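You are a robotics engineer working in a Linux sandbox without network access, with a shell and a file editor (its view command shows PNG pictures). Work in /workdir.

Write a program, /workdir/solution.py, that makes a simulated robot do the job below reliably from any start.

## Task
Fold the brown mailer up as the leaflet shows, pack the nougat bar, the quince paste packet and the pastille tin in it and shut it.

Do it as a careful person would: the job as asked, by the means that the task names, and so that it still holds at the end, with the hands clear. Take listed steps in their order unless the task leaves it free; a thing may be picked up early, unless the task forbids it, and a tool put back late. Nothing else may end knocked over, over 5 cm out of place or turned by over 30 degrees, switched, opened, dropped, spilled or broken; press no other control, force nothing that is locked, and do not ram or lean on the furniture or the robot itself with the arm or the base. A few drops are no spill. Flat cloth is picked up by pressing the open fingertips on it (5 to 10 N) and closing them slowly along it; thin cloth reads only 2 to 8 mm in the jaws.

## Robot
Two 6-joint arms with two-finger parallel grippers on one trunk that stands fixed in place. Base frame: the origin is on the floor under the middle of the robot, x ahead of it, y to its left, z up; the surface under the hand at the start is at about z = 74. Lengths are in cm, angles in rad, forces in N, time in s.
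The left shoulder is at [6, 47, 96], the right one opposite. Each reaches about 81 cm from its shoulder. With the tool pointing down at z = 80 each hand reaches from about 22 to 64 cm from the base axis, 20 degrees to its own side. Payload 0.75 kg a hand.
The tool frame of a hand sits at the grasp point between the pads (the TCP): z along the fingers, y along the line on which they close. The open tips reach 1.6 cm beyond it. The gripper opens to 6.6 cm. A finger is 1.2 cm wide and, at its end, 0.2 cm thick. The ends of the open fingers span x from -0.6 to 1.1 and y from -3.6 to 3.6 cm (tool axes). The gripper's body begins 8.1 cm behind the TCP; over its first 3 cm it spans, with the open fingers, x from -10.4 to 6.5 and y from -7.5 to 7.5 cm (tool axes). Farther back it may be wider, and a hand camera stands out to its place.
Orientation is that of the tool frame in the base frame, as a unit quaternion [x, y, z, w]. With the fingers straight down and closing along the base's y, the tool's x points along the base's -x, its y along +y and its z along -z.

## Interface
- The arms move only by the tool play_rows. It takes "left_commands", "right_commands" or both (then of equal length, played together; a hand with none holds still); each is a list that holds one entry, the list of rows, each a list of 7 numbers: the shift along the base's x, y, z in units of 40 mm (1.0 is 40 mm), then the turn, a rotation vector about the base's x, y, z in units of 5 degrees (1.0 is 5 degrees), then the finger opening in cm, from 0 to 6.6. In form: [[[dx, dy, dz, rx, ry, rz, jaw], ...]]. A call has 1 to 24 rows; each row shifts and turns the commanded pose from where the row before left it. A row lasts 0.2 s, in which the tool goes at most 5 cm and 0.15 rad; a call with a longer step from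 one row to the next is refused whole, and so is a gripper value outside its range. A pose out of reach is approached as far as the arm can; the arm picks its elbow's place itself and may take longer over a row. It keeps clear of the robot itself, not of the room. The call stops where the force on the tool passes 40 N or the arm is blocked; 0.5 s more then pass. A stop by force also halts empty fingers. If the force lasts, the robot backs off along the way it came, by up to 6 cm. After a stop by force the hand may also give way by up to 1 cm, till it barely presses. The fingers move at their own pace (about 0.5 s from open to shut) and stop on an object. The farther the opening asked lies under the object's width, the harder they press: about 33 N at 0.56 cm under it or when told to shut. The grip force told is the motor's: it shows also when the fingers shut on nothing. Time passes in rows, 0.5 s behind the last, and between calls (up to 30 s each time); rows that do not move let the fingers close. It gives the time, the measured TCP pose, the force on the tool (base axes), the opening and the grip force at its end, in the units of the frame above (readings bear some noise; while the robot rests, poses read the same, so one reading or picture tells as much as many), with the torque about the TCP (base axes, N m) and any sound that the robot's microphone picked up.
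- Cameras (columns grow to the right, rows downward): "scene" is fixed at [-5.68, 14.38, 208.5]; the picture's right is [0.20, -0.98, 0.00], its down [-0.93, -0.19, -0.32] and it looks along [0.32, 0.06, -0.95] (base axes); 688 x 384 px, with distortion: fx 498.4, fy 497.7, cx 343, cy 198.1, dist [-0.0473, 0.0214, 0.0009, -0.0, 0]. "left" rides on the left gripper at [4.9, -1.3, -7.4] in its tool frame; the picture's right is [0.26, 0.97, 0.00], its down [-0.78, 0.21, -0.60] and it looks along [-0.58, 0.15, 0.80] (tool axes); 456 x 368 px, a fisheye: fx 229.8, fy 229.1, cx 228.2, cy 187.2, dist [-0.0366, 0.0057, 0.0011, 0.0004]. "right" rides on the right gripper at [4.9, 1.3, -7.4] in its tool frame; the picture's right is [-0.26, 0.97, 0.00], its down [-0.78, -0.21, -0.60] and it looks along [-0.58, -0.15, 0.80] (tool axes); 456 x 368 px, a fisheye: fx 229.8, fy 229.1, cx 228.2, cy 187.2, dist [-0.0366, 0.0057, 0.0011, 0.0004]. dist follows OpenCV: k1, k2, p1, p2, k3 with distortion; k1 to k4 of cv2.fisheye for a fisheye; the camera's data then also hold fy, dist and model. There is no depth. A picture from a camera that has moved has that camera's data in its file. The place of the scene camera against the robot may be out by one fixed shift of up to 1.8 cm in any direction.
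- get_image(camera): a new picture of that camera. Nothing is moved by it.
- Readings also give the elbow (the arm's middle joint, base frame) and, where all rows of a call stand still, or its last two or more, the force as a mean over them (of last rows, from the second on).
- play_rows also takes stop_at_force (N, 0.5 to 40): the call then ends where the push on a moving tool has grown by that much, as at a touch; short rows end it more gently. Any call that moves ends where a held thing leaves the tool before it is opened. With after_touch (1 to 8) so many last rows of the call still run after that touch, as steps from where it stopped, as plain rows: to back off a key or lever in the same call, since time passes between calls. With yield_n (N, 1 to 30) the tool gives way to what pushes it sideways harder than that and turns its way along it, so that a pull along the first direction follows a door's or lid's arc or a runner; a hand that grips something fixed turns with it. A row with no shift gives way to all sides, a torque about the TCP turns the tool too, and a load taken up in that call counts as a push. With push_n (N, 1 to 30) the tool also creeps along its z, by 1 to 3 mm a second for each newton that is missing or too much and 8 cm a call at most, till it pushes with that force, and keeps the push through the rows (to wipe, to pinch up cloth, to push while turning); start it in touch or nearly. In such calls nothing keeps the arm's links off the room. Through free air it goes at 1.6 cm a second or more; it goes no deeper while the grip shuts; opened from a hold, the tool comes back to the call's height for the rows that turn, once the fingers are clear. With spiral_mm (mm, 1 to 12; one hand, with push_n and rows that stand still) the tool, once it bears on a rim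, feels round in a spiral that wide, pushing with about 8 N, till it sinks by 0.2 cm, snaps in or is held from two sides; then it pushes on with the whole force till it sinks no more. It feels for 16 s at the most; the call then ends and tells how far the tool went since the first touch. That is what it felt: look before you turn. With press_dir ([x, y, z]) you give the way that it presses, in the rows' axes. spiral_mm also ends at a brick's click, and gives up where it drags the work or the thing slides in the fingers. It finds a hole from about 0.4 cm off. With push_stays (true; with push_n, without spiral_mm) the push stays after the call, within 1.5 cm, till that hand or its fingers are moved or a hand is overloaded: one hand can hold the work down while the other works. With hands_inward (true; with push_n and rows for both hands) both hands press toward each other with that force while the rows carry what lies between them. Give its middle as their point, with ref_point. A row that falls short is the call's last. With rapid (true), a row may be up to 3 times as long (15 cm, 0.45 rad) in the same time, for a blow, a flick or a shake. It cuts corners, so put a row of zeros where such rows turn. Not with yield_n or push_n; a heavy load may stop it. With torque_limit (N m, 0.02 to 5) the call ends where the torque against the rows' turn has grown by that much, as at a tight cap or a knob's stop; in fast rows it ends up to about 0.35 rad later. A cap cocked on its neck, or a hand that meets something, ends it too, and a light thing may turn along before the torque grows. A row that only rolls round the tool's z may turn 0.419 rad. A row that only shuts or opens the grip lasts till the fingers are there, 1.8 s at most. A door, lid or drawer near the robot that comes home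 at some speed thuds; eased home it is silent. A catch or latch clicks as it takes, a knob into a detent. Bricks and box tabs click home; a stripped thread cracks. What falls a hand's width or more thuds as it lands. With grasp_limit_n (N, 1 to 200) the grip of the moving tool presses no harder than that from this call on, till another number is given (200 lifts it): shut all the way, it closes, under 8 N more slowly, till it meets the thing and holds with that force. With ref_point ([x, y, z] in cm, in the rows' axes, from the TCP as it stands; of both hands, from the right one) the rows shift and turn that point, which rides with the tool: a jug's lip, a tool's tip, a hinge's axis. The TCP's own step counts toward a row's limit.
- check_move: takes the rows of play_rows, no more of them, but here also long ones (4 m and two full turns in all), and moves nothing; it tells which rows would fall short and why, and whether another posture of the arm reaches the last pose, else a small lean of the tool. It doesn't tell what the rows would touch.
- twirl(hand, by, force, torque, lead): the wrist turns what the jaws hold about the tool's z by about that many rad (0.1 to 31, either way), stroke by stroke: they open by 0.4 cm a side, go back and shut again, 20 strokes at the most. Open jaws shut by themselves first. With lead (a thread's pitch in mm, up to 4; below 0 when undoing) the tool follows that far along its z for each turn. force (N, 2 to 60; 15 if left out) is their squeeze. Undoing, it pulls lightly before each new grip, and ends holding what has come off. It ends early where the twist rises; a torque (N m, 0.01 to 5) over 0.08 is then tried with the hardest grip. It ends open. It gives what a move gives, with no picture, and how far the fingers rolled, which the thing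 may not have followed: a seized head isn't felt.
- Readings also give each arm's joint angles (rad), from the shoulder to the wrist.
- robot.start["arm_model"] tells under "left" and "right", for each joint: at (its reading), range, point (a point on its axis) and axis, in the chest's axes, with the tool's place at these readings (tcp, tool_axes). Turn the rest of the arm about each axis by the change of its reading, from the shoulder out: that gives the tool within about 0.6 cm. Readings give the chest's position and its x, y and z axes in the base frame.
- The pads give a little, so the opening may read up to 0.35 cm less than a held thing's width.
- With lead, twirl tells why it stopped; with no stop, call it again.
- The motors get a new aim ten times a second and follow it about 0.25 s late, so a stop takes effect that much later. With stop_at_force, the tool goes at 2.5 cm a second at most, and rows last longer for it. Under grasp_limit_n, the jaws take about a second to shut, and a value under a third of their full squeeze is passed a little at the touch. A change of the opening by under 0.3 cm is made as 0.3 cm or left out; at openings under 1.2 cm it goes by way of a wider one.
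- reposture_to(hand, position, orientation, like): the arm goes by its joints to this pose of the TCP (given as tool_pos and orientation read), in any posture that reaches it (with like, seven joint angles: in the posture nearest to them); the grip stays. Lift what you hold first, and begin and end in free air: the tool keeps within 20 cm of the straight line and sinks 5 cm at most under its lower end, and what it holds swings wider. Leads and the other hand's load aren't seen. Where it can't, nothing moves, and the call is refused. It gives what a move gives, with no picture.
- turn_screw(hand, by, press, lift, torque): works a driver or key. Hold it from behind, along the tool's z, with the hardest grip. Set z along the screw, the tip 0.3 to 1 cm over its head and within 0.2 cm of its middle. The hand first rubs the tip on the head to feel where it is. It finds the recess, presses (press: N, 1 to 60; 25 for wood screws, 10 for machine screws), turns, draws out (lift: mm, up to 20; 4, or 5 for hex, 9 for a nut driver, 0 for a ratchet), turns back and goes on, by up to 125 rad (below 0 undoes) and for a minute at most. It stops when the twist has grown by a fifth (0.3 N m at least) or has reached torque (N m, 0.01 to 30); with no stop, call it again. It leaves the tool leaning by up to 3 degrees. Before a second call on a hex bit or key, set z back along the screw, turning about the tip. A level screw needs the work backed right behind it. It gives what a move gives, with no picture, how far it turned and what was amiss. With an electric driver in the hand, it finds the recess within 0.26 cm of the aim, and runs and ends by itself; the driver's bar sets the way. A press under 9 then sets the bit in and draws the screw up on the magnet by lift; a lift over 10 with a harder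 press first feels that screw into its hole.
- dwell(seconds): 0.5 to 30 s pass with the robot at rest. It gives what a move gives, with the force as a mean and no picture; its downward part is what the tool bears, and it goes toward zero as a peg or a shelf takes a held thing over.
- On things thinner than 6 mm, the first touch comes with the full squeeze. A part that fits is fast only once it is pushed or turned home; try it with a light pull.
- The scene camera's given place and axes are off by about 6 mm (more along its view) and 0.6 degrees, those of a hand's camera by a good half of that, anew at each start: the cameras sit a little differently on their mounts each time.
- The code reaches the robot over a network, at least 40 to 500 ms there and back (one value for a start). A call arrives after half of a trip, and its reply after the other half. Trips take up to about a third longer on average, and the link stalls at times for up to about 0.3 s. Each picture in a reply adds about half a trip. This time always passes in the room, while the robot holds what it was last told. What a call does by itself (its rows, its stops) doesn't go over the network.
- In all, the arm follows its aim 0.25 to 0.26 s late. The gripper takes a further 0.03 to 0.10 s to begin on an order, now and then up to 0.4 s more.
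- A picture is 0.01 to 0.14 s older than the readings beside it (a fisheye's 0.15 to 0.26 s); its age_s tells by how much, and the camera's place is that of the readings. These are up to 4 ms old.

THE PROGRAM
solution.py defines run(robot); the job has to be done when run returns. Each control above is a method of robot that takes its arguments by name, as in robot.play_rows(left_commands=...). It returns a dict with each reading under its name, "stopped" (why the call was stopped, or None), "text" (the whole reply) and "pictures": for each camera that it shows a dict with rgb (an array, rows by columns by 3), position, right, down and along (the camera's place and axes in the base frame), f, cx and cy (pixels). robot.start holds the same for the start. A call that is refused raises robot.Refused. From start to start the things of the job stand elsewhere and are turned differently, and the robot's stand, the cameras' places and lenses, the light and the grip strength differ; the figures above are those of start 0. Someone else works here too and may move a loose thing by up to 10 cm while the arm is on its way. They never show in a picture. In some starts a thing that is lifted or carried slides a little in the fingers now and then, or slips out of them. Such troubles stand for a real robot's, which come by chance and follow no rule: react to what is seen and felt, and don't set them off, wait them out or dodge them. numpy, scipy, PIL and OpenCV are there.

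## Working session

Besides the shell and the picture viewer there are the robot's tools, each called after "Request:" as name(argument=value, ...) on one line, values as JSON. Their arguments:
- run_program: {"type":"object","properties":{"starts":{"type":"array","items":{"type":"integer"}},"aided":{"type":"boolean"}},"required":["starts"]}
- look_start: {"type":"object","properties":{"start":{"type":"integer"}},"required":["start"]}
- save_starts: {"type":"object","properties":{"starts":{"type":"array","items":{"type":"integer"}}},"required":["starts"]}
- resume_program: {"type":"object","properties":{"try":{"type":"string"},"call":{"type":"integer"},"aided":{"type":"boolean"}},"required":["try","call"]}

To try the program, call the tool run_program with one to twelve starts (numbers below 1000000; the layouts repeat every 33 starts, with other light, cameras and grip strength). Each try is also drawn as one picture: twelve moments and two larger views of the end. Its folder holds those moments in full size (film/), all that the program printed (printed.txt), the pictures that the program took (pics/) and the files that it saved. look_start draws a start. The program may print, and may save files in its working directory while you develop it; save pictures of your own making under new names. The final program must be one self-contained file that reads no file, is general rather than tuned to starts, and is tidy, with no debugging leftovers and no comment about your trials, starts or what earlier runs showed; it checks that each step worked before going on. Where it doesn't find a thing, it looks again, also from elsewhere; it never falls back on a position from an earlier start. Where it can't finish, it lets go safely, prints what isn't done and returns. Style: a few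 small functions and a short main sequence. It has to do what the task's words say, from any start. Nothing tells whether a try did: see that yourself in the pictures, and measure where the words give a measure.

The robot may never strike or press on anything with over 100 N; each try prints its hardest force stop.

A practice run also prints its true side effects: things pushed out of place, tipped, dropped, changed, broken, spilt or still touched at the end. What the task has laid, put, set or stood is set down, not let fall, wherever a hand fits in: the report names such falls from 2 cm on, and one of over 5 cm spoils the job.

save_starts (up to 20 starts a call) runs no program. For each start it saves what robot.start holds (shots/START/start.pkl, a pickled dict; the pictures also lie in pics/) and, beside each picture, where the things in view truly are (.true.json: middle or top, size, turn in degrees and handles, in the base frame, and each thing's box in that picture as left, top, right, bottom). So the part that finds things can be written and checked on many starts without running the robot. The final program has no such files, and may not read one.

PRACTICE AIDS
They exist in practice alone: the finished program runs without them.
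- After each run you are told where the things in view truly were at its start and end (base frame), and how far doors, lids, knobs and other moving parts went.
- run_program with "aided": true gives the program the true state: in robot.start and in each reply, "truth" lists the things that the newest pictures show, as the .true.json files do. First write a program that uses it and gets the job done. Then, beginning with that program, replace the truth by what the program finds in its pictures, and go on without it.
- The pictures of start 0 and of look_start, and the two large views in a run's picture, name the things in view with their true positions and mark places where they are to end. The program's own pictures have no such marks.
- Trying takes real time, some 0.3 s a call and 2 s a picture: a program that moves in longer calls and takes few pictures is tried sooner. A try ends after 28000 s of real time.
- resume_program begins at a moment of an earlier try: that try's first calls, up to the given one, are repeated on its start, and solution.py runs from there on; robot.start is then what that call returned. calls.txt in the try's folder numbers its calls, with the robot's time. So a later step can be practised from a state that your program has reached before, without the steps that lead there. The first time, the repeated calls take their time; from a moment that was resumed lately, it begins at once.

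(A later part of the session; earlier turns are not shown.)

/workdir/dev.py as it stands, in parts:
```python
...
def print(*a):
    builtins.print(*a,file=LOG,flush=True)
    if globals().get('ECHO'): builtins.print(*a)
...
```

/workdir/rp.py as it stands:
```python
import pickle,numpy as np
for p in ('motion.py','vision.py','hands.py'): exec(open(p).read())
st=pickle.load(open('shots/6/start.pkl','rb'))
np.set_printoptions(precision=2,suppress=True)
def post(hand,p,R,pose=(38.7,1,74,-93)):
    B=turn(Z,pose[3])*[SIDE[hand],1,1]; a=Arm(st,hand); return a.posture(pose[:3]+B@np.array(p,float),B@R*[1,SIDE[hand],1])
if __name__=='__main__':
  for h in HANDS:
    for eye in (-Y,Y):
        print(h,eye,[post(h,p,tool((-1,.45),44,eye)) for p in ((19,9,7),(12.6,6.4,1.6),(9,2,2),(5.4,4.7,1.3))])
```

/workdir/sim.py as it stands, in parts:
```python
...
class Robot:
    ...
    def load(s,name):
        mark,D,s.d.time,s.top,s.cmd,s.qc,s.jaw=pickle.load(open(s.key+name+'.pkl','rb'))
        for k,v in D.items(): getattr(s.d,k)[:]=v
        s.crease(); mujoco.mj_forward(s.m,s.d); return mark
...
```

```bash
cd /workdir; cat lg.sh; for s in 2 12 14; do echo "=== $s"; ./lg.sh runs/041_start$s 170 | tail -40; done
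```

```text
#!/bin/bash
d=${1:-$(ls -d runs/* | tail -1)}; echo $d; cut -c1-${2:-170} $d/log.txt | grep -v "^dragged\|  look"
=== 2
out r e [-0.2  0.1  0.4]  
== sides 65 97
-- crease the left flap 0 97
   shut jaw 6.38 out 0.39 z 0.23 F [11. -3. 14.]  
   top 5 20 jaw 6.0 out -1.90 z 4.60 F [14. -9. 24.]  Li=45
out l e [0.  0.2 0.5]  Li=18
-- crease the right flap 0 117
  STOP stopped in row 2 (right hand): the force on the tool passed its limit at 40 N (the reading
fault r  
out r  
crease the right flap: a move was stopped: stopped in row 2 (right hand): the force on the tool passed its limit at 40 N (the readings are from after the stop); the comma
-- crease the right flap 1 131
   shut jaw 6.17 out 0.06 z 0.16 F [20. -6. 26.]  
   top 6 21 jaw 4.14 out -2.90 z 3.47 F [ 9. -3.  5.]  
out r  
crease the right flap: not far enough
-- crease the right flap 2 150
   shut jaw 6.23 out -0.20 z 0.16 F [15. -4. 20.] box[-0.2 -0.4  0.2] 
   top 4 18 jaw 5.8 out -2.62 z 4.72 F [12. -5. 18.] box[-0.1 -0.6  0.2] Ri=44
out r e [ 0.  -0.2  0.4]  Ri=17
-- crease a wing 0 170
   shut jaw 6.38 out 0.04 z 0.19 F [ 7. -2. 12.]  
   top 4 18 jaw 5.91 out -1.53 z 3.86 F [11. -4. 19.]  Rw=41
out r e [-0.   0.1  1.3]  Rw=15
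== front 141 192
-- fold the front wall 0 192
-- crease the front wall 0 192
  drag 1.08 {'left': (14, 0), 'right': (14, 0)} [ 31.72   0.09  74.   -98.32]
   shut jaw 6.33 out -0.06 z 0.16 F [-2. -4. 16.]  
   top 12 26 jaw 3.86 out -3.31 z 2.95 F [ 1. -4. 18.] box[0.4 0.3 0.2] 
TEXT ['heard: thud']
  LOST [  61.29   16.05    0.   -124.81]
out r t26 
crease the front wall: not far enough
-- crease the front wall 1 233
fault r t26 
fault r t26 
FAILED the left hand cannot reach [-38. -25.  89.]
failed r t26 
time 233.4
=== 12
set False [40.2, -18.9, 74.8] [ 48.5  -23.    74.55] r F [-14.  12.  -2.]  
the quince paste packet is not in the fingers
  good quince paste packet right [ 40.35 -18.85] 135 (array([ 40.4, -19. ]), 135, 0.2) [40.2, -18.9, 74.8] -45.0
gripped 4.41 r  
set True [48.2, -22.9, 74.8] [ 48.5  -23.    74.55] r e [ 0.2 -0.4  0. ]  
  drag 1.08 {'left': (14, 0), 'right': (14, 0)} [  28.41   10.64   74.   -101.01]
calib [-0.12 -0.37  0.   -0.2 ] [-0.62 -0.58  0.67  2.32 -0.48  0.81] [ 1.69 -0.08  0.15 -4.81 -0.08 -5.74]
out r e [0.1 0.1 0.4]  
== sides 75 114
-- crease the left flap 0 114
   shut jaw 6.31 out -0.02 z 0.14 F [11. -7. 16.]  
   top 5 20 jaw 6.04 out -2.07 z 4.64 F [11. -8. 21.]  Li=45
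out l  Li=18
-- crease the right flap 0 136
  drag 1.08 {'left': (14, 0), 'right': (14, 0)} [ 31.32   1.41  74.   -99.33]
   shut jaw 6.21 out -0.06 z 0.14 F [14. -4. 17.]  
   top 5 20 jaw 6.06 out -2.11 z 4.61 F [15. -3. 22.]  Ri=46
out r e [-0.   0.   0.4]  Ri=18
-- crease a wing 0 171
   shut jaw 6.42 out -0.03 z 0.11 F [11. -5. 16.]  
   top 4 18 jaw 5.42 out -1.60 z 3.60 F [ 2.  1. 17.]  Rw=39
out r e [-0.   0.3  1.2]  Rw=16
== front 129 195
-- fold the front wall 0 195
-- crease the front wall 0 195
  drag 1.08 {'left': (14, 0), 'right': (14, 0)} [ 31.66  -0.01  74.   -98.76]
  drag 1.08 {'left': (14, 0), 'right': (14, 0)} [ 38.24   0.75  74.   -97.03]
   shut jaw 6.24 out -0.31 z 0.15 F [ 7. -9. 12.] box[-1.1 -0.  -1.3] 
   top 12 26 jaw 4.1 out -3.36 z 3.04 F [ 3. -6. 19.] box[-0.9  0.1 -1.3] 
  STOP stopped in row 1 (right hand): the force on the tool passed its limit at 43 N (the reading
TEXT ['heard: thud']
  LOST [  17.58   80.27    0.   -200.27]
out r e [-0.1 -0.   0.7] t178 
crease the front wall: not far enough
-- crease the front wall 1 243
fault r e [-0.1 -0.   0.7] t178 
fault r e [-0.1 -0.   0.7] t178 
FAILED the left hand cannot reach [ 28. -96.  89.]
failed r e [-0.1 -0.   0.7] t178 
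time 242.8
=== 14
runs/041_start14
== place 0 0
-- lay the blank out 0 0
calib [ 0.04 -0.41 -0.   -0.41] [ 0.15 -0.35  0.28  0.61 -0.84  1.81] [ 1.12  0.1   0.18 -5.21  0.7  -2.42]
  good quince paste packet right [ 34.15 -18.78] 5 (array([ 34.25, -18.78]), 5, 0.2) [34.3, -18.4, 74.8] -174.0
gripped 4.4 r  
set True [48.7, -22.5, 74.8] [ 48.5  -23.    74.55] r e [ 0.2 -0.1  0.4]  
  drag 1.08 {'left': (14, 0), 'right': (14, 0)} [ 31.21   9.36  74.   -99.41]
calib [-0.04 -0.73  0.    0.22] [ 0.32 -0.2   0.24  1.02 -1.01  1.94] [ 0.88 -0.23  0.54 -5.15  0.74 -2.97]
out r  
== sides 63 107
-- crease the left flap 0 107
   shut jaw 6.4 out -0.11 z 0.11 F [ 11. -10.  19.]  
   top 5 20 jaw 6.02 out -2.25 z 4.50 F [11. -9. 18.] box[ 0.1  0.4 -0. ] Li=45
out l  Li=19
-- crease the right flap 0 132
   shut jaw 6.21 out -0.41 z 0.10 F [11. -4. 18.] box[-0.2 -0.5 -0.8] 
   top 5 20 jaw 5.94 out -2.53 z 4.58 F [13. -4. 22.] box[-0.2 -0.5 -0.8] Ri=45
out r  Ri=18
-- crease a wing 0 156
   shut jaw 6.32 out -0.14 z 0.10 F [10. -5. 12.]  
   top 4 18 jaw 5.21 out -1.57 z 3.46 F [15. -5. 19.]  Rw=38
out r e [-0.1  0.2  1. ]  Rw=12
== front 108 182
-- fold the front wall 0 182
-- crease the front wall 0 182
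  drag 1.08 {'left': (14, 0), 'right': (14, 0)} [ 31.6   -0.7   74.   -98.06]
   shut jaw 6.21 out -0.27 z 0.15 F [ 4. -6. 10.] box[-0.3  0.1 -1.6] 
   top 12 26 jaw 3.83 out -3.34 z 2.91 F [ 3. -4. 22.] box[ 0.   0.4 -1.6] 
  STOP stopped in row 1 (right hand): the force on the tool passed its limit at 47 N (the reading
TEXT ['heard: thud']
  LOST [ 28.13  42.57   0.   -10.64]
out r e [0.3 0.2 0.5] t6 
crease the front wall: not far enough
-- crease the front wall 1 225
fault r e [0.3 0.2 0.5] t6 
fault r e [0.3 0.2 0.5] t6 
FAILED the left hand cannot reach [  8. -23.  89.]
failed r e [0.3 0.2 0.5] t6 
time 225.1
```

```bash
cd /workdir && for s in 3 8 11 13 5; do echo "=== $s"; ./lg.sh runs/041_start$s 200 | sed -n '/== front/,$p' | head -40; done
```

```text
=== 3
== front 130 187
-- fold the front wall 0 187
-- crease the front wall 0 187
  drag 1.08 {'left': (14, 0), 'right': (14, 0)} [ 32.09  -0.51  74.   -99.28]
   shut jaw 6.34 out -0.15 z 0.32 F [ 3. -5. 12.] box[-0.6  0.1 -0.8] 
   top 12 26 jaw 6.08 out -2.06 z 4.53 F [ 13. -13.  30.] box[-0.6  0.1 -0.8] F=41
out r  F=14
TEXT ["right hand out of reach, approached as far as the arm can: row 22 (row 22: the arm would meet the robot's body; short by 0.6 cm and 0.0 rad)"]
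  STOP stopped in row 4 (left hand): the force on the tool passed its limit at 44 N (the readings
  STOP out of reach
fault r  
out r  
fold the front wall: a move was stopped: out of reach
-- fold the front wall 1 252
TEXT ["right hand out of reach, approached as far as the arm can: row 20 (row 20: the arm would meet the robot's body; short by 0.9 cm and 0.0 rad)"]
  STOP stopped in row 4 (left hand): the force on the tool passed its limit at 43 N (the readings
  STOP out of reach
fault r  
out r  
fold the front wall: a move was stopped: out of reach
-- fold the front wall 2 277
TEXT ["right hand out of reach, approached as far as the arm can: row 22 (row 22: the arm would meet the robot's body; short by 0.9 cm and 0.0 rad)"]
  STOP stopped in row 4 (left hand): the force on the tool passed its limit at 47 N (the readings
  STOP out of reach
fault r  
out r  
fold the front wall: a move was stopped: out of reach
FAILED could not fold the front wall
failed r  
time 303.4
=== 8
== front 107 170
-- fold the front wall 0 170
-- crease the front wall 0 170
  drag 1.08 {'left': (14, 0), 'right': (14, 0)} [ 32.     0.01  74.   -97.5 ]
   shut jaw 6.31 out -0.28 z 0.20 F [ 5. -7. 12.]  
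   top 12 26 jaw 6.0 out -2.11 z 4.41 F [  9. -11.  30.]  F=41
out r  F=15
TEXT ["right hand out of reach, approached as far as the arm can: row 1 (row 1: the arm would meet the robot's body; short by 0.5 cm and 0.017 rad)"]
  STOP stopped in row 4 (left hand): the force on the tool passed its limit at 42 N (the readings
  STOP out of reach
fault r  
out r  
fold the front wall: a move was stopped: out of reach
-- fold the front wall 1 242
TEXT ["right hand out of reach, approached as far as the arm can: row 20 (row 20: the arm would meet the robot's body; short by 0.7 cm and 0.0 rad)"]
  STOP stopped in row 4 (left hand): the force on the tool passed its limit at 41 N (the readings
  STOP out of reach
fault r  
out r  
fold the front wall: a move was stopped: out of reach
-- fold the front wall 2 269
TEXT ["right hand out of reach, approached as far as the arm can: row 20 (row 20: the arm would meet the robot's body; short by 0.7 cm and 0.0 rad)"]
  STOP stopped in row 4 (left hand): the force on the tool passed its limit at 40 N (the readings
  STOP out of reach
fault r  
out r  
fold the front wall: a move was stopped: out of reach
FAILED could not fold the front wall
failed r  
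time 297.0
=== 11
== front 196 232
-- fold the front wall 0 232
-- crease the front wall 0 232
  drag 1.08 {'left': (14, 0), 'right': (14, 0)} [  31.35   -0.33   74.   -100.  ]
   shut jaw 6.24 out -0.28 z 0.34 F [-4. -1. 13.]  
   top 12 26 jaw 6.0 out -2.10 z 4.63 F [ 15. -13.  30.] box[-0.2  0.1 -1.6] F=42
out r  F=14
TEXT ["right hand out of reach, approached as far as the arm can: row 22 (row 22: the arm would meet the robot's body; short by 1.0 cm and 0.0 rad)"]
  STOP stopped in row 4 (left hand): the force on the tool passed its limit at 43 N (the readings
  STOP out of reach
fault r  
out r  
fold the front wall: a move was stopped: out of reach
-- fold the front wall 1 293
TEXT ["right hand out of reach, approached as far as the arm can: row 22 (row 22: the arm would meet the robot's body; short by 1.3 cm and 0.0 rad)"]
  STOP stopped in row 4 (left hand): the force on the tool passed its limit at 41 N (the readings
  STOP out of reach
fault r  
out r  
fold the front wall: a move was stopped: out of reach
-- fold the front wall 2 318
TEXT ["right hand out of reach, approached as far as the arm can: row 22 (row 22: the arm would meet the robot's body; short by 1.3 cm and 0.0 rad)"]
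  STOP stopped in row 4 (left hand): the force on the tool passed its limit at 40 N (the readings
  STOP out of reach
fault r  
out r  
fold the front wall: a move was stopped: out of reach
FAILED could not fold the front wall
failed r  
time 342.1
=== 13
== front 117 156
-- fold the front wall 0 156
-- crease the front wall 0 156
  drag 1.08 {'left': (14, 0), 'right': (14, 0)} [ 31.28  -0.95  74.   -99.59]
   shut jaw 6.2 out -0.43 z 0.16 F [ 6. -6. 11.] box[-1.1 -0.  -0.6] 
   top 12 26 jaw 5.96 out -2.32 z 4.39 F [ 15. -12.  30.] box[-1.2  0.1  0.4] F=41
out r e [0.4 0.  0.5]  F=15
TEXT ["right hand out of reach, approached as far as the arm can: row 1 (row 1: the arm would meet the robot's body; short by 1.4 cm and 0.035 rad)"]
  STOP stopped in row 4 (left hand): the force on the tool passed its limit at 48 N (the readings
  STOP out of reach
fault r  
out r  
fold the front wall: a move was stopped: out of reach
-- fold the front wall 1 218
TEXT ["right hand out of reach, approached as far as the arm can: row 20 (row 20: the arm would meet the robot's body; short by 0.7 cm and 0.0 rad)"]
  STOP stopped in row 4 (left hand): the force on the tool passed its limit at 40 N (the readings
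  STOP out of reach
fault r  
out r  
fold the front wall: a move was stopped: out of reach
-- fold the front wall 2 242
TEXT ["right hand out of reach, approached as far as the arm can: row 20 (row 20: the arm would meet the robot's body; short by 0.4 cm and 0.0 rad)"]
  STOP stopped in row 4 (left hand): the force on the tool passed its limit at 48 N (the readings
  STOP out of reach
fault r  
out r  
fold the front wall: a move was stopped: out of reach
FAILED could not fold the front wall
failed r  
time 266.1
=== 5
== front 126 169
-- fold the front wall 0 169
-- crease the front wall 0 169
  drag 1.08 {'left': (14, 0), 'right': (14, 0)} [ 30.68  -0.58  74.   -99.93]
   shut jaw 6.19 out -0.20 z 0.13 F [-9.  1.  9.]  
   top 12 26 jaw 3.99 out -3.12 z 3.08 F [ 4. -5. 23.] box[ 0.   0.4 -0.9] 
  STOP stopped in row 1 (right hand): the force on the tool passed its limit at 49 N (the reading
out r  
crease the front wall: not far enough
-- crease the front wall 1 205
   shut jaw 6.19 out -0.19 z 0.15 F [ 7. -8. 14.] box[-0.8  0.1 -1.2] 
   top 14 26 jaw 3.81 out -3.06 z 3.00 F [ 2. -6. 19.] box[-0.3  0.4 -1.2] F=4
  LOST [-2.54 15.36  0.   33.12]
out r e [0.1 0.  0.4] t5 F=6
crease the front wall: not far enough
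-- crease the front wall 2 228
  drag 1.08 {'left': (19, 0), 'right': (14, 0)} [  39.91  -14.04   74.   -128.98]
  drag 1.08 {'left': (14, 0), 'right': (14, 0)} [ 40.87   1.81  74.   -95.04]
   shut jaw 6.23 out -0.16 z 0.13 F [ 5. -5. 10.] t5 Lo=-4 Li=15
   top 12 23 jaw 6.09 out -1.95 z 4.41 F [ 10. -10.  28.] t5 B=3 F=50 Lo=0
  LOST [ 0.49  5.5   0.   -1.74]
out r e [0.  0.1 0.4] t4 Ri=14 F=21 Lo=-7
TEXT ["right hand out of reach, approached as far as the arm can: row 16 (row 16: the arm would meet the robot's body; short by 0.9 cm and 0.0 rad)"]
  STOP stopped in row 4 (left hand): the force on the tool passed its limit at 40 N (the readings
  STOP out of reach
fault r  B=16 Lo=-1
out r t3 B=5 Lo=-6
fold the front wall: a move was stopped: out of reach
-- fold the front wall 1 295
TEXT ["right hand out of reach, approached as far as the arm can: row 18 (row 18: the arm would meet the robot's body; short by 1.3 cm and 0.0 rad)"]
  STOP stopped in row 4 (left hand): the force on the tool passed its limit at 42 N (the readings
  STOP out of reach
fault r  B=15 Lo=-0
out r e [-0.2  0.1  0.6] t3 B=6 Lo=-6
fold the front wall: a move was stopped: out of reach
-- fold the front wall 2 318
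TEXT ["right hand out of reach, approached as far as the arm can: row 20 (row 20: the arm would meet the robot's body; short by 1.6 cm and 0.0 rad)"]
  STOP stopped in row 4 (left hand): the force on the tool passed its limit at 40 N (the readings
  STOP out of reach
fault r box[ 0.4 -0.2 -0.9] B=14 Lo=-0
```

View /workdir/runs/041_start14/film.png

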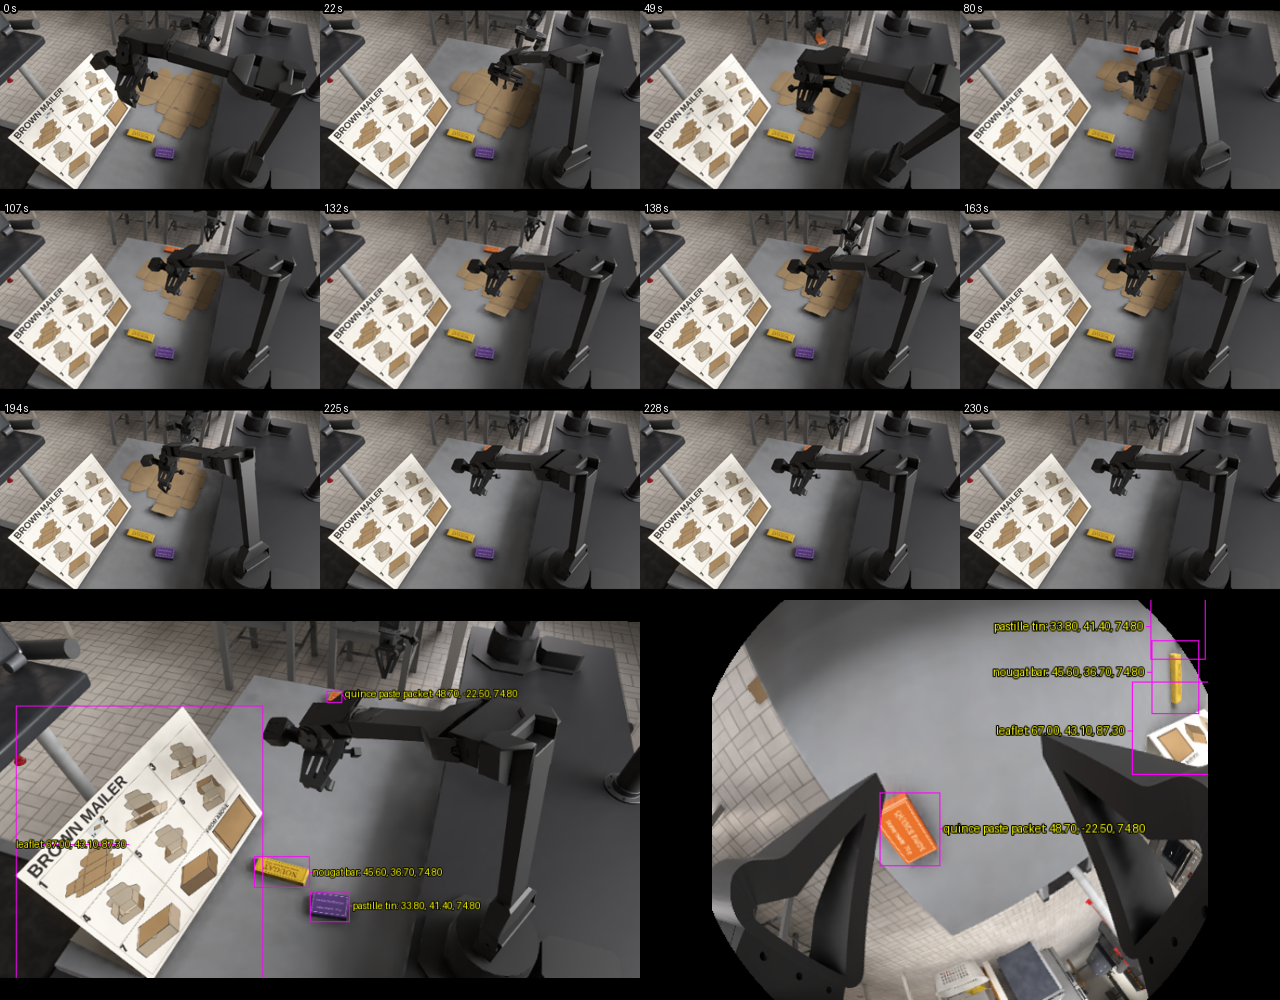

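```bash
cd /workdir && python - <<'E'
import pickle,numpy as np
np.set_printoptions(suppress=True,precision=1,linewidth=200)
for s in (3,8,11,13,0,6,9,15):
    d=pickle.load(open(f'runs/041_start{s}/views.pkl','rb'))
    print(s,[(round(l['t']),tuple(l['pose'][[0,1,3]].round(1))) for l in d['looks'] if l['t']>150].__repr__().replace('np.float64','').replace('(','').replace(')','|'))
E
for s in 0 6 9 15; do echo "=== $s"; ./lg.sh runs/041_start$s 200 | sed -n '/== front/,$p' | head -70; done
```

```text
3 [164, 32.2|, -0.4|, -99.0|||, 169, 32.2|, -0.4|, -99.0|||, 187, 32.1|, -0.5|, -100.0|||, 197, 38.5|, 1.0|, -95.0|||, 206, 38.5|, 1.0|, -95.0|||, 225, 36.6|, -1.4|, -96.0|||, 252, 36.6|, -1.2|, -96.0|||, 277, 36.4|, -0.9|, -96.0|||, 303, 36.3|, -0.6|, -96.0|||]
8 [150, 32.3|, 0.1|, -97.0|||, 170, 32.3|, 0.3|, -97.0|||, 181, 38.8|, 1.4|, -93.0|||, 192, 38.8|, 1.4|, -93.0|||, 212, 36.5|, -1.3|, -95.0|||, 242, 36.4|, -1.0|, -95.0|||, 269, 36.2|, -0.6|, -95.0|||, 297, 36.0|, -0.2|, -95.0|||]
11 [154, 30.9|, 1.1|, -98.0|||, 162, 31.0|, -0.5|, -98.0|||, 168, 31.0|, -0.5|, -98.0|||, 178, 31.0|, -0.5|, -98.0|||, 181, 31.0|, -0.5|, -98.0|||, 190, 31.0|, -0.5|, -98.0|||, 194, 31.0|, -0.5|, -98.0|||, 210, 31.1|, -0.1|, -98.0|||, 215, 31.1|, -0.1|, -98.0|||, 232, 30.8|, -0.3|, -100.0|||, 241, 38.4|, 1.1|, -94.0|||, 250, 38.4|, 1.1|, -94.0|||, 268, 36.3|, -1.5|, -95.0|||, 293, 36.2|, -1.2|, -95.0|||, 318, 36.1|, -0.9|, -95.0|||, 342, 36.0|, -0.6|, -95.0|||]
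13 [156, 30.1|, -0.5|, -99.0|||, 165, 37.8|, 1.6|, -94.0|||, 174, 37.8|, 1.6|, -94.0|||, 193, 36.0|, -0.9|, -96.0|||, 218, 35.9|, -0.8|, -96.0|||, 242, 35.8|, -0.4|, -96.0|||, 266, 35.7|, -0.3|, -96.0|||]
0 [155, 32.6|, 0.5|, -97.0|||, 174, 32.2|, 0.2|, -98.0|||, 184, 38.9|, 0.9|, -94.0|||, 194, 38.9|, 0.9|, -94.0|||, 213, 38.5|, -0.1|, -93.0|||, 219, 38.5|, -0.1|, -93.0|||, 238, 37.0|, -1.2|, -95.0|||, 282, 37.2|, -1.1|, -94.0|||, 292, 37.1|, -1.0|, -94.0|||, 336, 36.7|, -1.3|, -98.0|||, 344, 36.7|, -1.3|, -98.0|||, 373, 36.6|, -1.2|, -98.0|||, 381, 36.6|, -1.2|, -98.0|||, 401, 36.5|, -1.1|, -98.0|||, 408, 36.5|, -1.1|, -98.0|||, 429, 36.5|, -1.0|, -98.0|||, 437, 36.5|, -1.1|, -98.0|||, 457, 36.4|, -1.0|, -98.0|||]
6 [155, 31.8|, 0.5|, -98.0|||, 159, 31.8|, 0.5|, -98.0|||, 177, 31.6|, -0.9|, -97.0|||, 181, 31.6|, -0.9|, -97.0|||, 199, 31.6|, -0.4|, -98.0|||, 204, 31.6|, -0.4|, -98.0|||, 222, 31.6|, -0.3|, -97.0|||, 232, 38.5|, 1.3|, -93.0|||, 242, 38.5|, 1.3|, -93.0|||, 261, 38.9|, -6.9|, -107.0|||, 303, 38.9|, -6.6|, -107.0|||, 314, 38.7|, -6.4|, -107.0|||, 358, 38.5|, -6.8|, -112.0|||, 366, 38.5|, -6.8|, -112.0|||, 386, 38.4|, -6.7|, -112.0|||, 393, 38.3|, -6.6|, -112.0|||, 413, 38.2|, -6.5|, -112.0|||, 420, 38.2|, -6.5|, -112.0|||, 440, 38.2|, -6.4|, -112.0|||, 447, 38.1|, -6.3|, -112.0|||, 467, 38.0|, -6.2|, -112.0|||]
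9 [156, 31.3|, 0.9|, -97.0|||, 166, 38.4|, 1.8|, -93.0|||, 174, 38.4|, 1.8|, -93.0|||, 192, 38.6|, -6.3|, -106.0|||, 232, 38.5|, -6.0|, -106.0|||, 242, 38.6|, -6.1|, -106.0|||, 284, 38.4|, -6.5|, -112.0|||, 291, 38.4|, -6.5|, -112.0|||, 309, 38.4|, -6.5|, -112.0|||, 315, 38.4|, -6.5|, -112.0|||, 333, 38.4|, -6.5|, -112.0|||, 340, 38.4|, -6.4|, -112.0|||, 358, 38.3|, -6.4|, -112.0|||, 365, 38.4|, -6.4|, -112.0|||, 382, 38.3|, -6.4|, -112.0|||]
15 [166, 31.3|, -0.7|, -100.0|||, 174, 38.2|, 0.8|, -95.0|||, 183, 38.2|, 0.8|, -95.0|||, 200, 36.9|, -0.3|, -97.0|||, 241, 37.1|, -0.2|, -97.0|||, 250, 36.9|, -0.1|, -97.0|||, 291, 36.6|, -0.1|, -98.0|||, 298, 36.6|, -0.1|, -98.0|||, 323, 36.5|, 0.3|, -99.0|||, 329, 36.5|, 0.3|, -99.0|||, 346, 36.5|, 0.4|, -101.0|||, 352, 36.5|, 0.4|, -101.0|||, 368, 36.5|, 0.7|, -101.0|||, 375, 36.5|, 0.7|, -101.0|||, 393, 36.4|, 0.8|, -101.0|||]
=== 0
== front 122 174
-- fold the front wall 0 174
-- crease the front wall 0 174
  drag 1.08 {'left': (14, 0), 'right': (14, 0)} [ 31.69   0.38  74.   -97.52]
   shut jaw 6.23 out -0.11 z 0.22 F [ 4. -8. 14.] box[-0.8  0.1 -1.5] 
   top 12 26 jaw 3.99 out -3.26 z 3.15 F [ 3. -5. 19.] box[-0.6  0.3 -1.5] 
TEXT ["right hand out of reach, approached as far as the arm can: row 1 (row 1: the arm can't take that pose from this posture; short by 0.0 cm and 0.07 rad)"]
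  STOP out of reach
out r e [0.1 0.1 0.4]  
crease the front wall: not far enough
-- crease the front wall 1 213
   shut jaw 6.23 out -0.16 z 0.29 F [ 4. -7. 14.] box[-0.5  0.2 -0.5] 
   top 14 26 jaw 5.92 out -2.03 z 4.54 F [ 11. -14.  29.] box[-0.5  0.2 -1.5] F=41
  STOP stopped in row 1 (right hand): the force on the tool passed its limit at 40 N (the reading
out r e [0.  0.  0.4]  F=15
front 95 r e [-0.2 -0.4 -0.2]  F=90
front max 157 r e [-0.7 -0.8  0.7] F [ 2. -8. 16.]  Rfe=-34 F=149 Lfe=-34
out r e [-0.4  0.   0.8]  Rfe=-40 F=95 Lfe=-40
== back 176 282
-- fold the back wall 0 282
pinch 0.17 r e [-0.3 -0.   0.4] t2 Rfe=-37 F=82 Rw=39
back max r e [-0.1 -0.3  0.6] box[0.5 0.3 3.4] B=130 Rw=5 lid=-76
out r  B=71 Rw=2 lid=-40
== right 200 336
-- fold the right ears 0 336
steady 0.0 l F [-8.  9. 16.]  
ear r e [-0.1 -0.1 -0.4]  Rbe=165 B=51
TEXT ["right hand out of reach, approached as far as the arm can: row 8 (row 8: the arm would meet the robot's body; short by 0.9 cm and 0.0 rad)"]
  STOP stopped in row 3 (left hand): the force on the tool passed its limit at 41 N (the readings
  STOP out of reach
fault r  Rbe=86
out r e [ 0.2 -0.1 -0.6]  B=54
fold the right ears: a move was stopped: out of reach
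-- fold the right ears 1 373
steady 0.0 l F [-6.  8. 18.]  
TEXT ["right hand out of reach, approached as far as the arm can: row 19 (row 19: the arm would meet the robot's body; short by 0.8 cm and 0.0 rad)"]
  STOP stopped in row 3 (left hand): the force on the tool passed its limit at 44 N (the readings
  STOP out of reach
fault r  
out r e [ 0.  -0.2 -0.5]  
fold the right ears: a move was stopped: out of reach
-- fold the right ears 2 401
steady 0.0 l F [-9. 10. 18.]  
TEXT ["right hand out of reach, approached as far as the arm can: row 20 (row 20: the arm would meet the robot's body; short by 1.0 cm and 0.0 rad)"]
  STOP stopped in row 3 (left hand): the force on the tool passed its limit at 47 N (the readings
  STOP out of reach
fault r  
out r e [-0.  -0.1 -0.5]  
fold the right ears: a move was stopped: out of reach
-- fold the right ears 3 429
steady 0.0 l F [-6.  9. 17.]  
TEXT ["right hand out of reach, approached as far as the arm can: row 20 (row 20: the arm would meet the robot's body; short by 0.7 cm and 0.0 rad)"]
  STOP stopped in row 3 (left hand): the force on the tool passed its limit at 45 N (the readings
  STOP out of reach
fault r  
out r e [-0.1 -0.2 -0.4]  
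fold the right ears: a move was stopped: out of reach
FAILED could not fold the right ears
failed r e [-0.1 -0.2 -0.4]  
time 456.9
=== 6
== front 158 222
-- fold the front wall 0 222
-- crease the front wall 0 222
  drag 1.08 {'left': (14, 0), 'right': (14, 0)} [ 31.81  -0.48  74.   -97.75]
   shut jaw 6.22 out -0.17 z 0.16 F [ 7. -9. 10.] box[-1. -0. -1.] 
   top 12 26 jaw 5.95 out -2.10 z 4.39 F [ 14. -15.  30.] box[-1.1  0.1 -1. ] F=41
  LOST [-0.48  8.16  0.   11.17]
out r e [ 0.1 -0.   0.5] t3 F=14
front 95 r e [ 0.1 -0.8 -0.6] box[ 0.4 -0.5  0. ] F=93 Rbe=21 B=7
  STOP stopped in row 11 (right hand): the force on the tool passed its limit at 40 N (the readin
front max 157 r box[ 0.  -0.7  0. ] Rfe=-27 F=146 Lfe=-27
out r e [-0.2  0.   0.6] t2 Rfe=-11 F=86 Rbe=10 B=2 Lfe=-11
== back 198 303
-- fold the back wall 0 303
pinch 0.19 r e [-0.7  0.2  1. ]  F=80 B=12 Rw=38 lid=-9
back max r e [-0.5 -0.   0.7] box[0.3 0.2 4.9] Rbe=0 B=132 Rw=4 lid=-79
out r  B=72 lid=-41
== right 222 358
-- fold the right ears 0 358
steady 0.0 l F [-7. 15. 17.]  
fault r  
out r  
fold the right ears: the right hand cannot reach [ 37. -17.  76.] 0.0 [ 0.75  0.47  2.36  3.07  0.48 -1.37]
-- fold the right ears 1 386
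steady 0.0 l F [-9. 17. 16.]  
fault r  
out r  
fold the right ears: the right hand cannot reach [ 37. -17.  76.] 0.0 [ 0.76  0.48  2.36  3.08  0.48 -1.37]
-- fold the right ears 2 413
steady 0.0 l F [-5. 12. 19.]  
fault r  
out r  
fold the right ears: the right hand cannot reach [ 36. -17.  76.] 0.0 [ 0.75  0.47  2.38  3.07  0.5  -1.37]
-- fold the right ears 3 440
steady 0.0 l F [-8. 21. 19.]  
fault r  
out r  
fold the right ears: the right hand cannot reach [ 36. -17.  76.] 0.0 [ 0.76  0.47  2.38  3.08  0.5  -1.37]
FAILED could not fold the right ears
failed r  
time 466.9
=== 9
== front 124 156
-- fold the front wall 0 156
-- crease the front wall 0 156
  drag 1.08 {'left': (14, 0), 'right': (14, 0)} [ 31.89   0.45  74.   -97.3 ]
   shut jaw 6.29 out -0.42 z 0.13 F [ 5. -5. 12.] box[-0.6  0.1 -1.3] 
   top 12 26 jaw 6.01 out -2.20 z 4.43 F [ 13. -13.  29.] box[-0.4  0.1 -2.3] F=41
  LOST [1.44 7.32 0.   3.05]
out r t4 F=15
front 95 r e [-0.2 -0.6 -0.1]  Rbe=16 B=14 F=89
  STOP stopped in row 11 (right hand): the force on the tool passed its limit at 40 N (the readin
front max 162 r  Rfe=-26 F=145 Lfe=-26
out r e [-0.5  0.1  0.8] t3 Rbe=6 Rfe=-10 B=1 F=84 Lfe=-10
== back 164 232
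-- fold the back wall 0 232
pinch 0.23 r e [-0.6  0.1  1.2]  Rbe=11 Rw=37 B=12 F=79 lid=-8
back max r e [-0.3  0.   0.9] box[0.2 0.3 5.9] Rbe=1 Rw=4 B=128 lid=-73
out r  Rbe=3 B=70 lid=-38
== right 188 284
-- fold the right ears 0 284
steady 0.0 l F [-8. 15. 21.]  
fault r  
out r  
fold the right ears: the right hand cannot reach [ 37. -17.  76.] 0.0 [ 0.74  0.48  2.35  3.03  0.47 -1.35]
-- fold the right ears 1 309
steady 0.0 l F [-8. 18. 23.]  
fault r  
out r  
fold the right ears: the right hand cannot reach [ 37. -17.  76.] 0.0 [ 0.74  0.48  2.35  3.04  0.47 -1.35]
-- fold the right ears 2 333
steady 0.0 l F [-9. 16. 20.]  
fault r  
out r  
fold the right ears: the right hand cannot reach [ 37. -17.  76.] 0.0 [ 0.74  0.48  2.35  3.04  0.47 -1.35]
-- fold the right ears 3 358
steady 0.0 l F [-5. 11. 23.]  
fault r  
out r  
fold the right ears: the right hand cannot reach [ 37. -17.  76.] 0.0 [ 0.74  0.48  2.35  3.04  0.47 -1.35]
FAILED could not fold the right ears
failed r  
time 382.4
=== 15
== front 124 166
-- fold the front wall 0 166
-- crease the front wall 0 166
  drag 1.08 {'left': (14, 0), 'right': (14, 0)} [ 31.84  -0.42  74.   -99.29]
   shut jaw 6.24 out -0.14 z 0.16 F [ 6. -7. 15.] box[-0.6  0.1 -0.6] 
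   top 12 26 jaw 6.03 out -2.08 z 4.43 F [ 13. -13.  26.] box[-0.7  0.2 -1.6] F=42
  STOP stopped in row 1 (right hand): the force on the tool passed its limit at 40 N (the reading
out r e [0.1 0.  0.5]  F=15
front 95 r e [-0.1 -0.6 -0.4]  F=86
front max 157 r e [-0.3 -0.7  0.6] F [  5. -10.  19.]  Rfe=-36 F=149 Lfe=-36
out r e [-0.3  0.1  0.6]  Rfe=-39 F=95 Lfe=-39
== back 163 241
-- fold the back wall 0 241
pinch 0.21 r  Rw=39 F=81
back max r e [-0.3 -0.2  0.4]  B=134 Rw=7 lid=-80
out r  B=73 Rw=2 lid=-41
== right 187 291
-- fold the right ears 0 291
steady 0.0 l F [-9. 10. 18.]  
ear r  Rbe=172 B=64
TEXT ["right hand out of reach, approached as far as the arm can: row 1 (row 1: the arm would meet the robot's body; short by 1.0 cm and 0.017 rad)"]
  STOP stopped in row 3 (left hand): the force on the tool passed its limit at 42 N (the readings
  STOP out of reach
ear r  Rbe=89
out r  
fold the right ears: not far enough
-- fold the right ears 1 323
steady 0.0 l F [-4.  6. 21.]  
TEXT ["right hand out of reach, approached as far as the arm can: row 1 (row 1: the arm would meet the robot's body; short by 1.2 cm and 0.017 rad)"]
  STOP stopped in row 3 (left hand): the force on the tool passed its limit at 42 N (the readings
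  STOP out of reach
ear r  
out r  
fold the right ears: not far enough
-- fold the right ears 2 346
steady 0.0 l F [-7. 11. 21.]  
TEXT ["right hand out of reach, approached as far as the arm can: row 1 (row 1: the arm would meet the robot's body; short by 1.6 cm and 0.035 rad)"]
  STOP stopped in row 3 (left hand): the force on the tool passed its limit at 40 N (the readings
  STOP out of reach
ear r  
out r  
fold the right ears: not far enough
-- fold the right ears 3 368
steady 0.0 l F [-6.  9. 22.]  
TEXT ["right hand out of reach, approached as far as the arm can: row 20 (row 20: the arm would meet the robot's body; short by 0.8 cm and 0.035 rad)"]
  STOP stopped in row 3 (left hand): the force on the tool passed its limit at 45 N (the readings
  STOP out of reach
fault r  
out r e [ 0.1 -0.  -0.6]  
fold the right ears: a move was stopped: out of reach
FAILED could not fold the right ears
failed r e [ 0.1 -0.  -0.6]  
time 393.0
```

```bash
cd /workdir && cat sv.py; sed -n '130,143p' runs/041_start2/calls.txt | cut -c1-260;  sed -n '155,170p' runs/041_start2/calls.txt | cut -c1-260; ls runs/041_start2/film
```

```text
"""python sv.py RUN t0 t1 [cams] [n]: montage of the views taken in that time span"""
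import sys,pickle
exec(open('rp.py').read().split("if __name__")[0])
ims=[]
for run in sys.argv[1].split(','):
  D=pickle.load(open(f'runs/{run}/views.pkl','rb')); cams=sys.argv[4] if len(sys.argv)>4 else 's'; last=None
  for s in D['shots']:
    if float(sys.argv[2])<=s['t']<=float(sys.argv[3]) and s['cam'][0] in cams:
        im=cv2.imdecode(s['pic']['rgb'],1)
        if s['cam']=='scene':
            v=View('scene',{**s['pic'],'rgb':im}); c=v.camera(s['x']); m=np.array([*s['truth']['brown mailer']['centre'][:2],78]); p=v.project(c,m); r=int(s['pic']['f']*30/np.linalg.norm(m-c[0]))
            im=cv2.resize(cv2.getRectSubPix(im,(2*r,int(1.6*r)),tuple(map(float,p))),(456,368),interpolation=cv2.INTER_CUBIC)
        im=(255*(im[:,:,::-1]/255.)**.7).astype(np.uint8).copy(); cv2.putText(im,f"{run[-2:]} {s['t']:.0f} {s['tag'][:14]}",(3,14),0,.5,(0,0,255),1); ims.append(im)
n=int(sys.argv[5]) if len(sys.argv)>5 else 4; ims=ims[:3*n]; ims+=[ims[0]*0]*(-len(ims)%n)
cv2.imwrite('tmp/a.png',np.vstack([np.hstack(ims[k:k+n]) for k in range(0,len(ims),n)]))
130 175.7 s get_image
131 178.1 s play_rows
132 179.9 s play_rows
133 184.2 s play_rows
134 185.0 s play_rows
135 186.8 s play_rows
136 188.4 s play_rows
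137 191.9 s play_rows
138 192.0 s get_image
139 192.2 s get_image
140 192.4 s get_image
141 192.6 s get_image
142 195.4 s play_rows
143 199.1 s play_rows
155 213.6 s play_rows
156 215.5 s play_rows
157 220.3 s play_rows
158 225.9 s play_rows
159 227.9 s play_rows
160 229.6 s play_rows
161 233.4 s play_rows
162 233.5 s get_image
163 233.7 s get_image
164 233.9 s get_image
165 234.1 s get_image
166 234.4 s get_image
167 234.7 s get_image
168 234.9 s get_image
00_0s.png
01_30s.png
02_65s.png
03_90s.png
04_109s.png
05_131s.png
06_151s.png
07_175s.png
08_192s.png
09_211s.png
10_234s.png
11_235s.png
```

```bash
cd /workdir && python - <<'E'
import pickle,numpy as np,os
for s in (0,2,3,5,6,8,9,11,12,13,14,15):
    d=pickle.load(open(f'runs/041_start{s}/views.pkl','rb'))
    m=pickle.load(open(f'runs/041_start{s}/marks.pkl','rb'))
    t0=m['front']['job']['t']
    print(s,round(t0),[round(l['t']) for l in d['looks'] if t0<l['t']<t0+70],[f for f in sorted(os.listdir(f'runs/041_start{s}/film')) if t0<int(f.split('_')[1][:-5])<t0+70])
E
grep -h -A3 "top 1[0-9] " runs/03[0-2]*/log.txt runs/029*/log.txt | cut -c1-150 | head -70
```

```text
0 174 [184, 194, 213, 219, 238] ['03_194s.png', '04_238s.png']
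2 192 [201, 210, 233] ['08_192s.png', '09_211s.png', '10_234s.png', '11_235s.png']
3 187 [197, 206, 225, 252] ['06_187s.png', '07_207s.png', '08_238s.png', '09_252s.png']
5 169 [178, 187, 205, 210, 228, 239] ['05_205s.png', '06_222s.png']
6 222 [232, 242, 261] ['04_242s.png']
8 170 [181, 192, 212] ['06_181s.png', '07_212s.png']
9 156 [166, 174, 192] ['03_157s.png', '04_192s.png']
11 232 [241, 250, 268, 293] ['07_250s.png', '08_280s.png']
12 195 [206, 214, 224, 243] ['08_214s.png', '09_237s.png', '10_245s.png', '11_246s.png']
13 156 [165, 174, 193, 218] ['06_165s.png', '07_184s.png', '08_205s.png']
14 182 [193, 205, 225] ['08_194s.png', '09_225s.png', '10_228s.png', '11_230s.png']
15 166 [174, 183, 200] ['03_166s.png', '04_200s.png']
```

```bash
cd /workdir && python - <<'E'
import cv2,numpy as np
f=['041_start12/film/09_237s.png','041_start5/film/06_222s.png','041_start13/film/07_184s.png','041_start2/film/10_234s.png']
ims=[cv2.imread('runs/'+x) for x in f]; print([i.shape for i in ims])
ims=[cv2.resize((255*(i/255.)**.7).astype(np.uint8),(760,int(760*i.shape[0]/i.shape[1]))) for i in ims]
cv2.imwrite('tmp/a.png',np.vstack([np.hstack(ims[:2]),np.hstack(ims[2:])]))
E
ls runs | tail -50 | tr '\n' ' '; grep -n "def lift_edge" -A32 runs/030_start40/solution.py | head -60
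```

```text
[(400, 640, 3), (400, 640, 3), (400, 640, 3), (400, 640, 3)]
025_start125 026_start26 026_start39 026_start59 026_start6 026_start72 026_start92 027_start26 027_start39 027_start59 027_start6 027_start92 028_start26 028_start39 028_start59 028_start6 028_start92 029_start26 029_start39 029_start59 029_start6 029_start92 030_start26 030_start39 030_start40 030_start45 030_start61 030_start65 031_start40 032_start40 033_start40 034_start40 035_start40 036_start40 037_start40 038_start40 039_start40 040_start40 041_start0 041_start11 041_start12 041_start13 041_start14 041_start15 041_start2 041_start3 041_start5 041_start6 041_start8 041_start9 721:def lift_edge(b, hand, edge, out, lean, top, squeeze, press, slide=0.5):
722-    """Crease a flat panel: one fingertip presses at the crease, the other nips the free edge, and the hand rolls up."""
723-    out = np.array([*out, 0.0])
724-    edge, axis = np.array([*edge, 0.55 * np.sin(np.radians(lean))]), np.cross(out, Z)
725-    along = axis * np.sign(axis @ (-1, 1, 0))
726-    R = tool(along[:2], lean, -along)
727-
728-    def outer(d, z, a):
729-        return finger(edge + d * out + z * Z, turn(axis, a) @ R, 6.6, out)
730-
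731-    b.fly(hand, outer(1, 6, -5), outer(0.7, 1.5, -5))
732-    b.see(hand)
733-    b.go(hand, outer(0.7, 0.8, -6), outer(0.7, 0, -6), (None, None, None, -2 * Z), outer(-slide, 0, -5), step=0.5, grasp_limit_n=squeeze)
734-    b.log('touch', hand, edge, out)  #dev
735-    edge += out * min(0, (b.at(hand) - outer(0, 0, -5)[0]) @ out)
736-    b.go(hand, (*outer(-0.3, 0, -3), -9 * Z), (None, None, 6.2), angle=0.03, rest=2)
737-    b.log('shut', hand, edge, out)  #dev
738-    push = -np.clip(9 + press - b.arm[hand].force[2], 4, 24) * Z
739-    b.go(hand, (None, None, None, push), *[(*finger(edge - 6.6 * out + CARD * Z, turn(axis, a) @ R, 6.3, -out)[:2], 4)
740-                                           for a in (0, 1.5, 3, 6, top)], angle=0.05)
741-    b.log('top', hand, edge, out, True)  #dev
742-
743-
744-def crease(b, name, *how, tries=((4, 18), (6, 21), (5, 18))):
745-    for forces in tries:
746-        print('  crease', name, forces)  #dev
747-        try:
748-            lift_edge(b, *how, *forces)
749-        except Failed as why:
750-            print(why)  #dev
751-        hand, (u, v), (du, dv) = how[:3]
752-        b.grip(hand, 6.6, grasp_limit_n=200)
753-        p = b.at(hand)
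```

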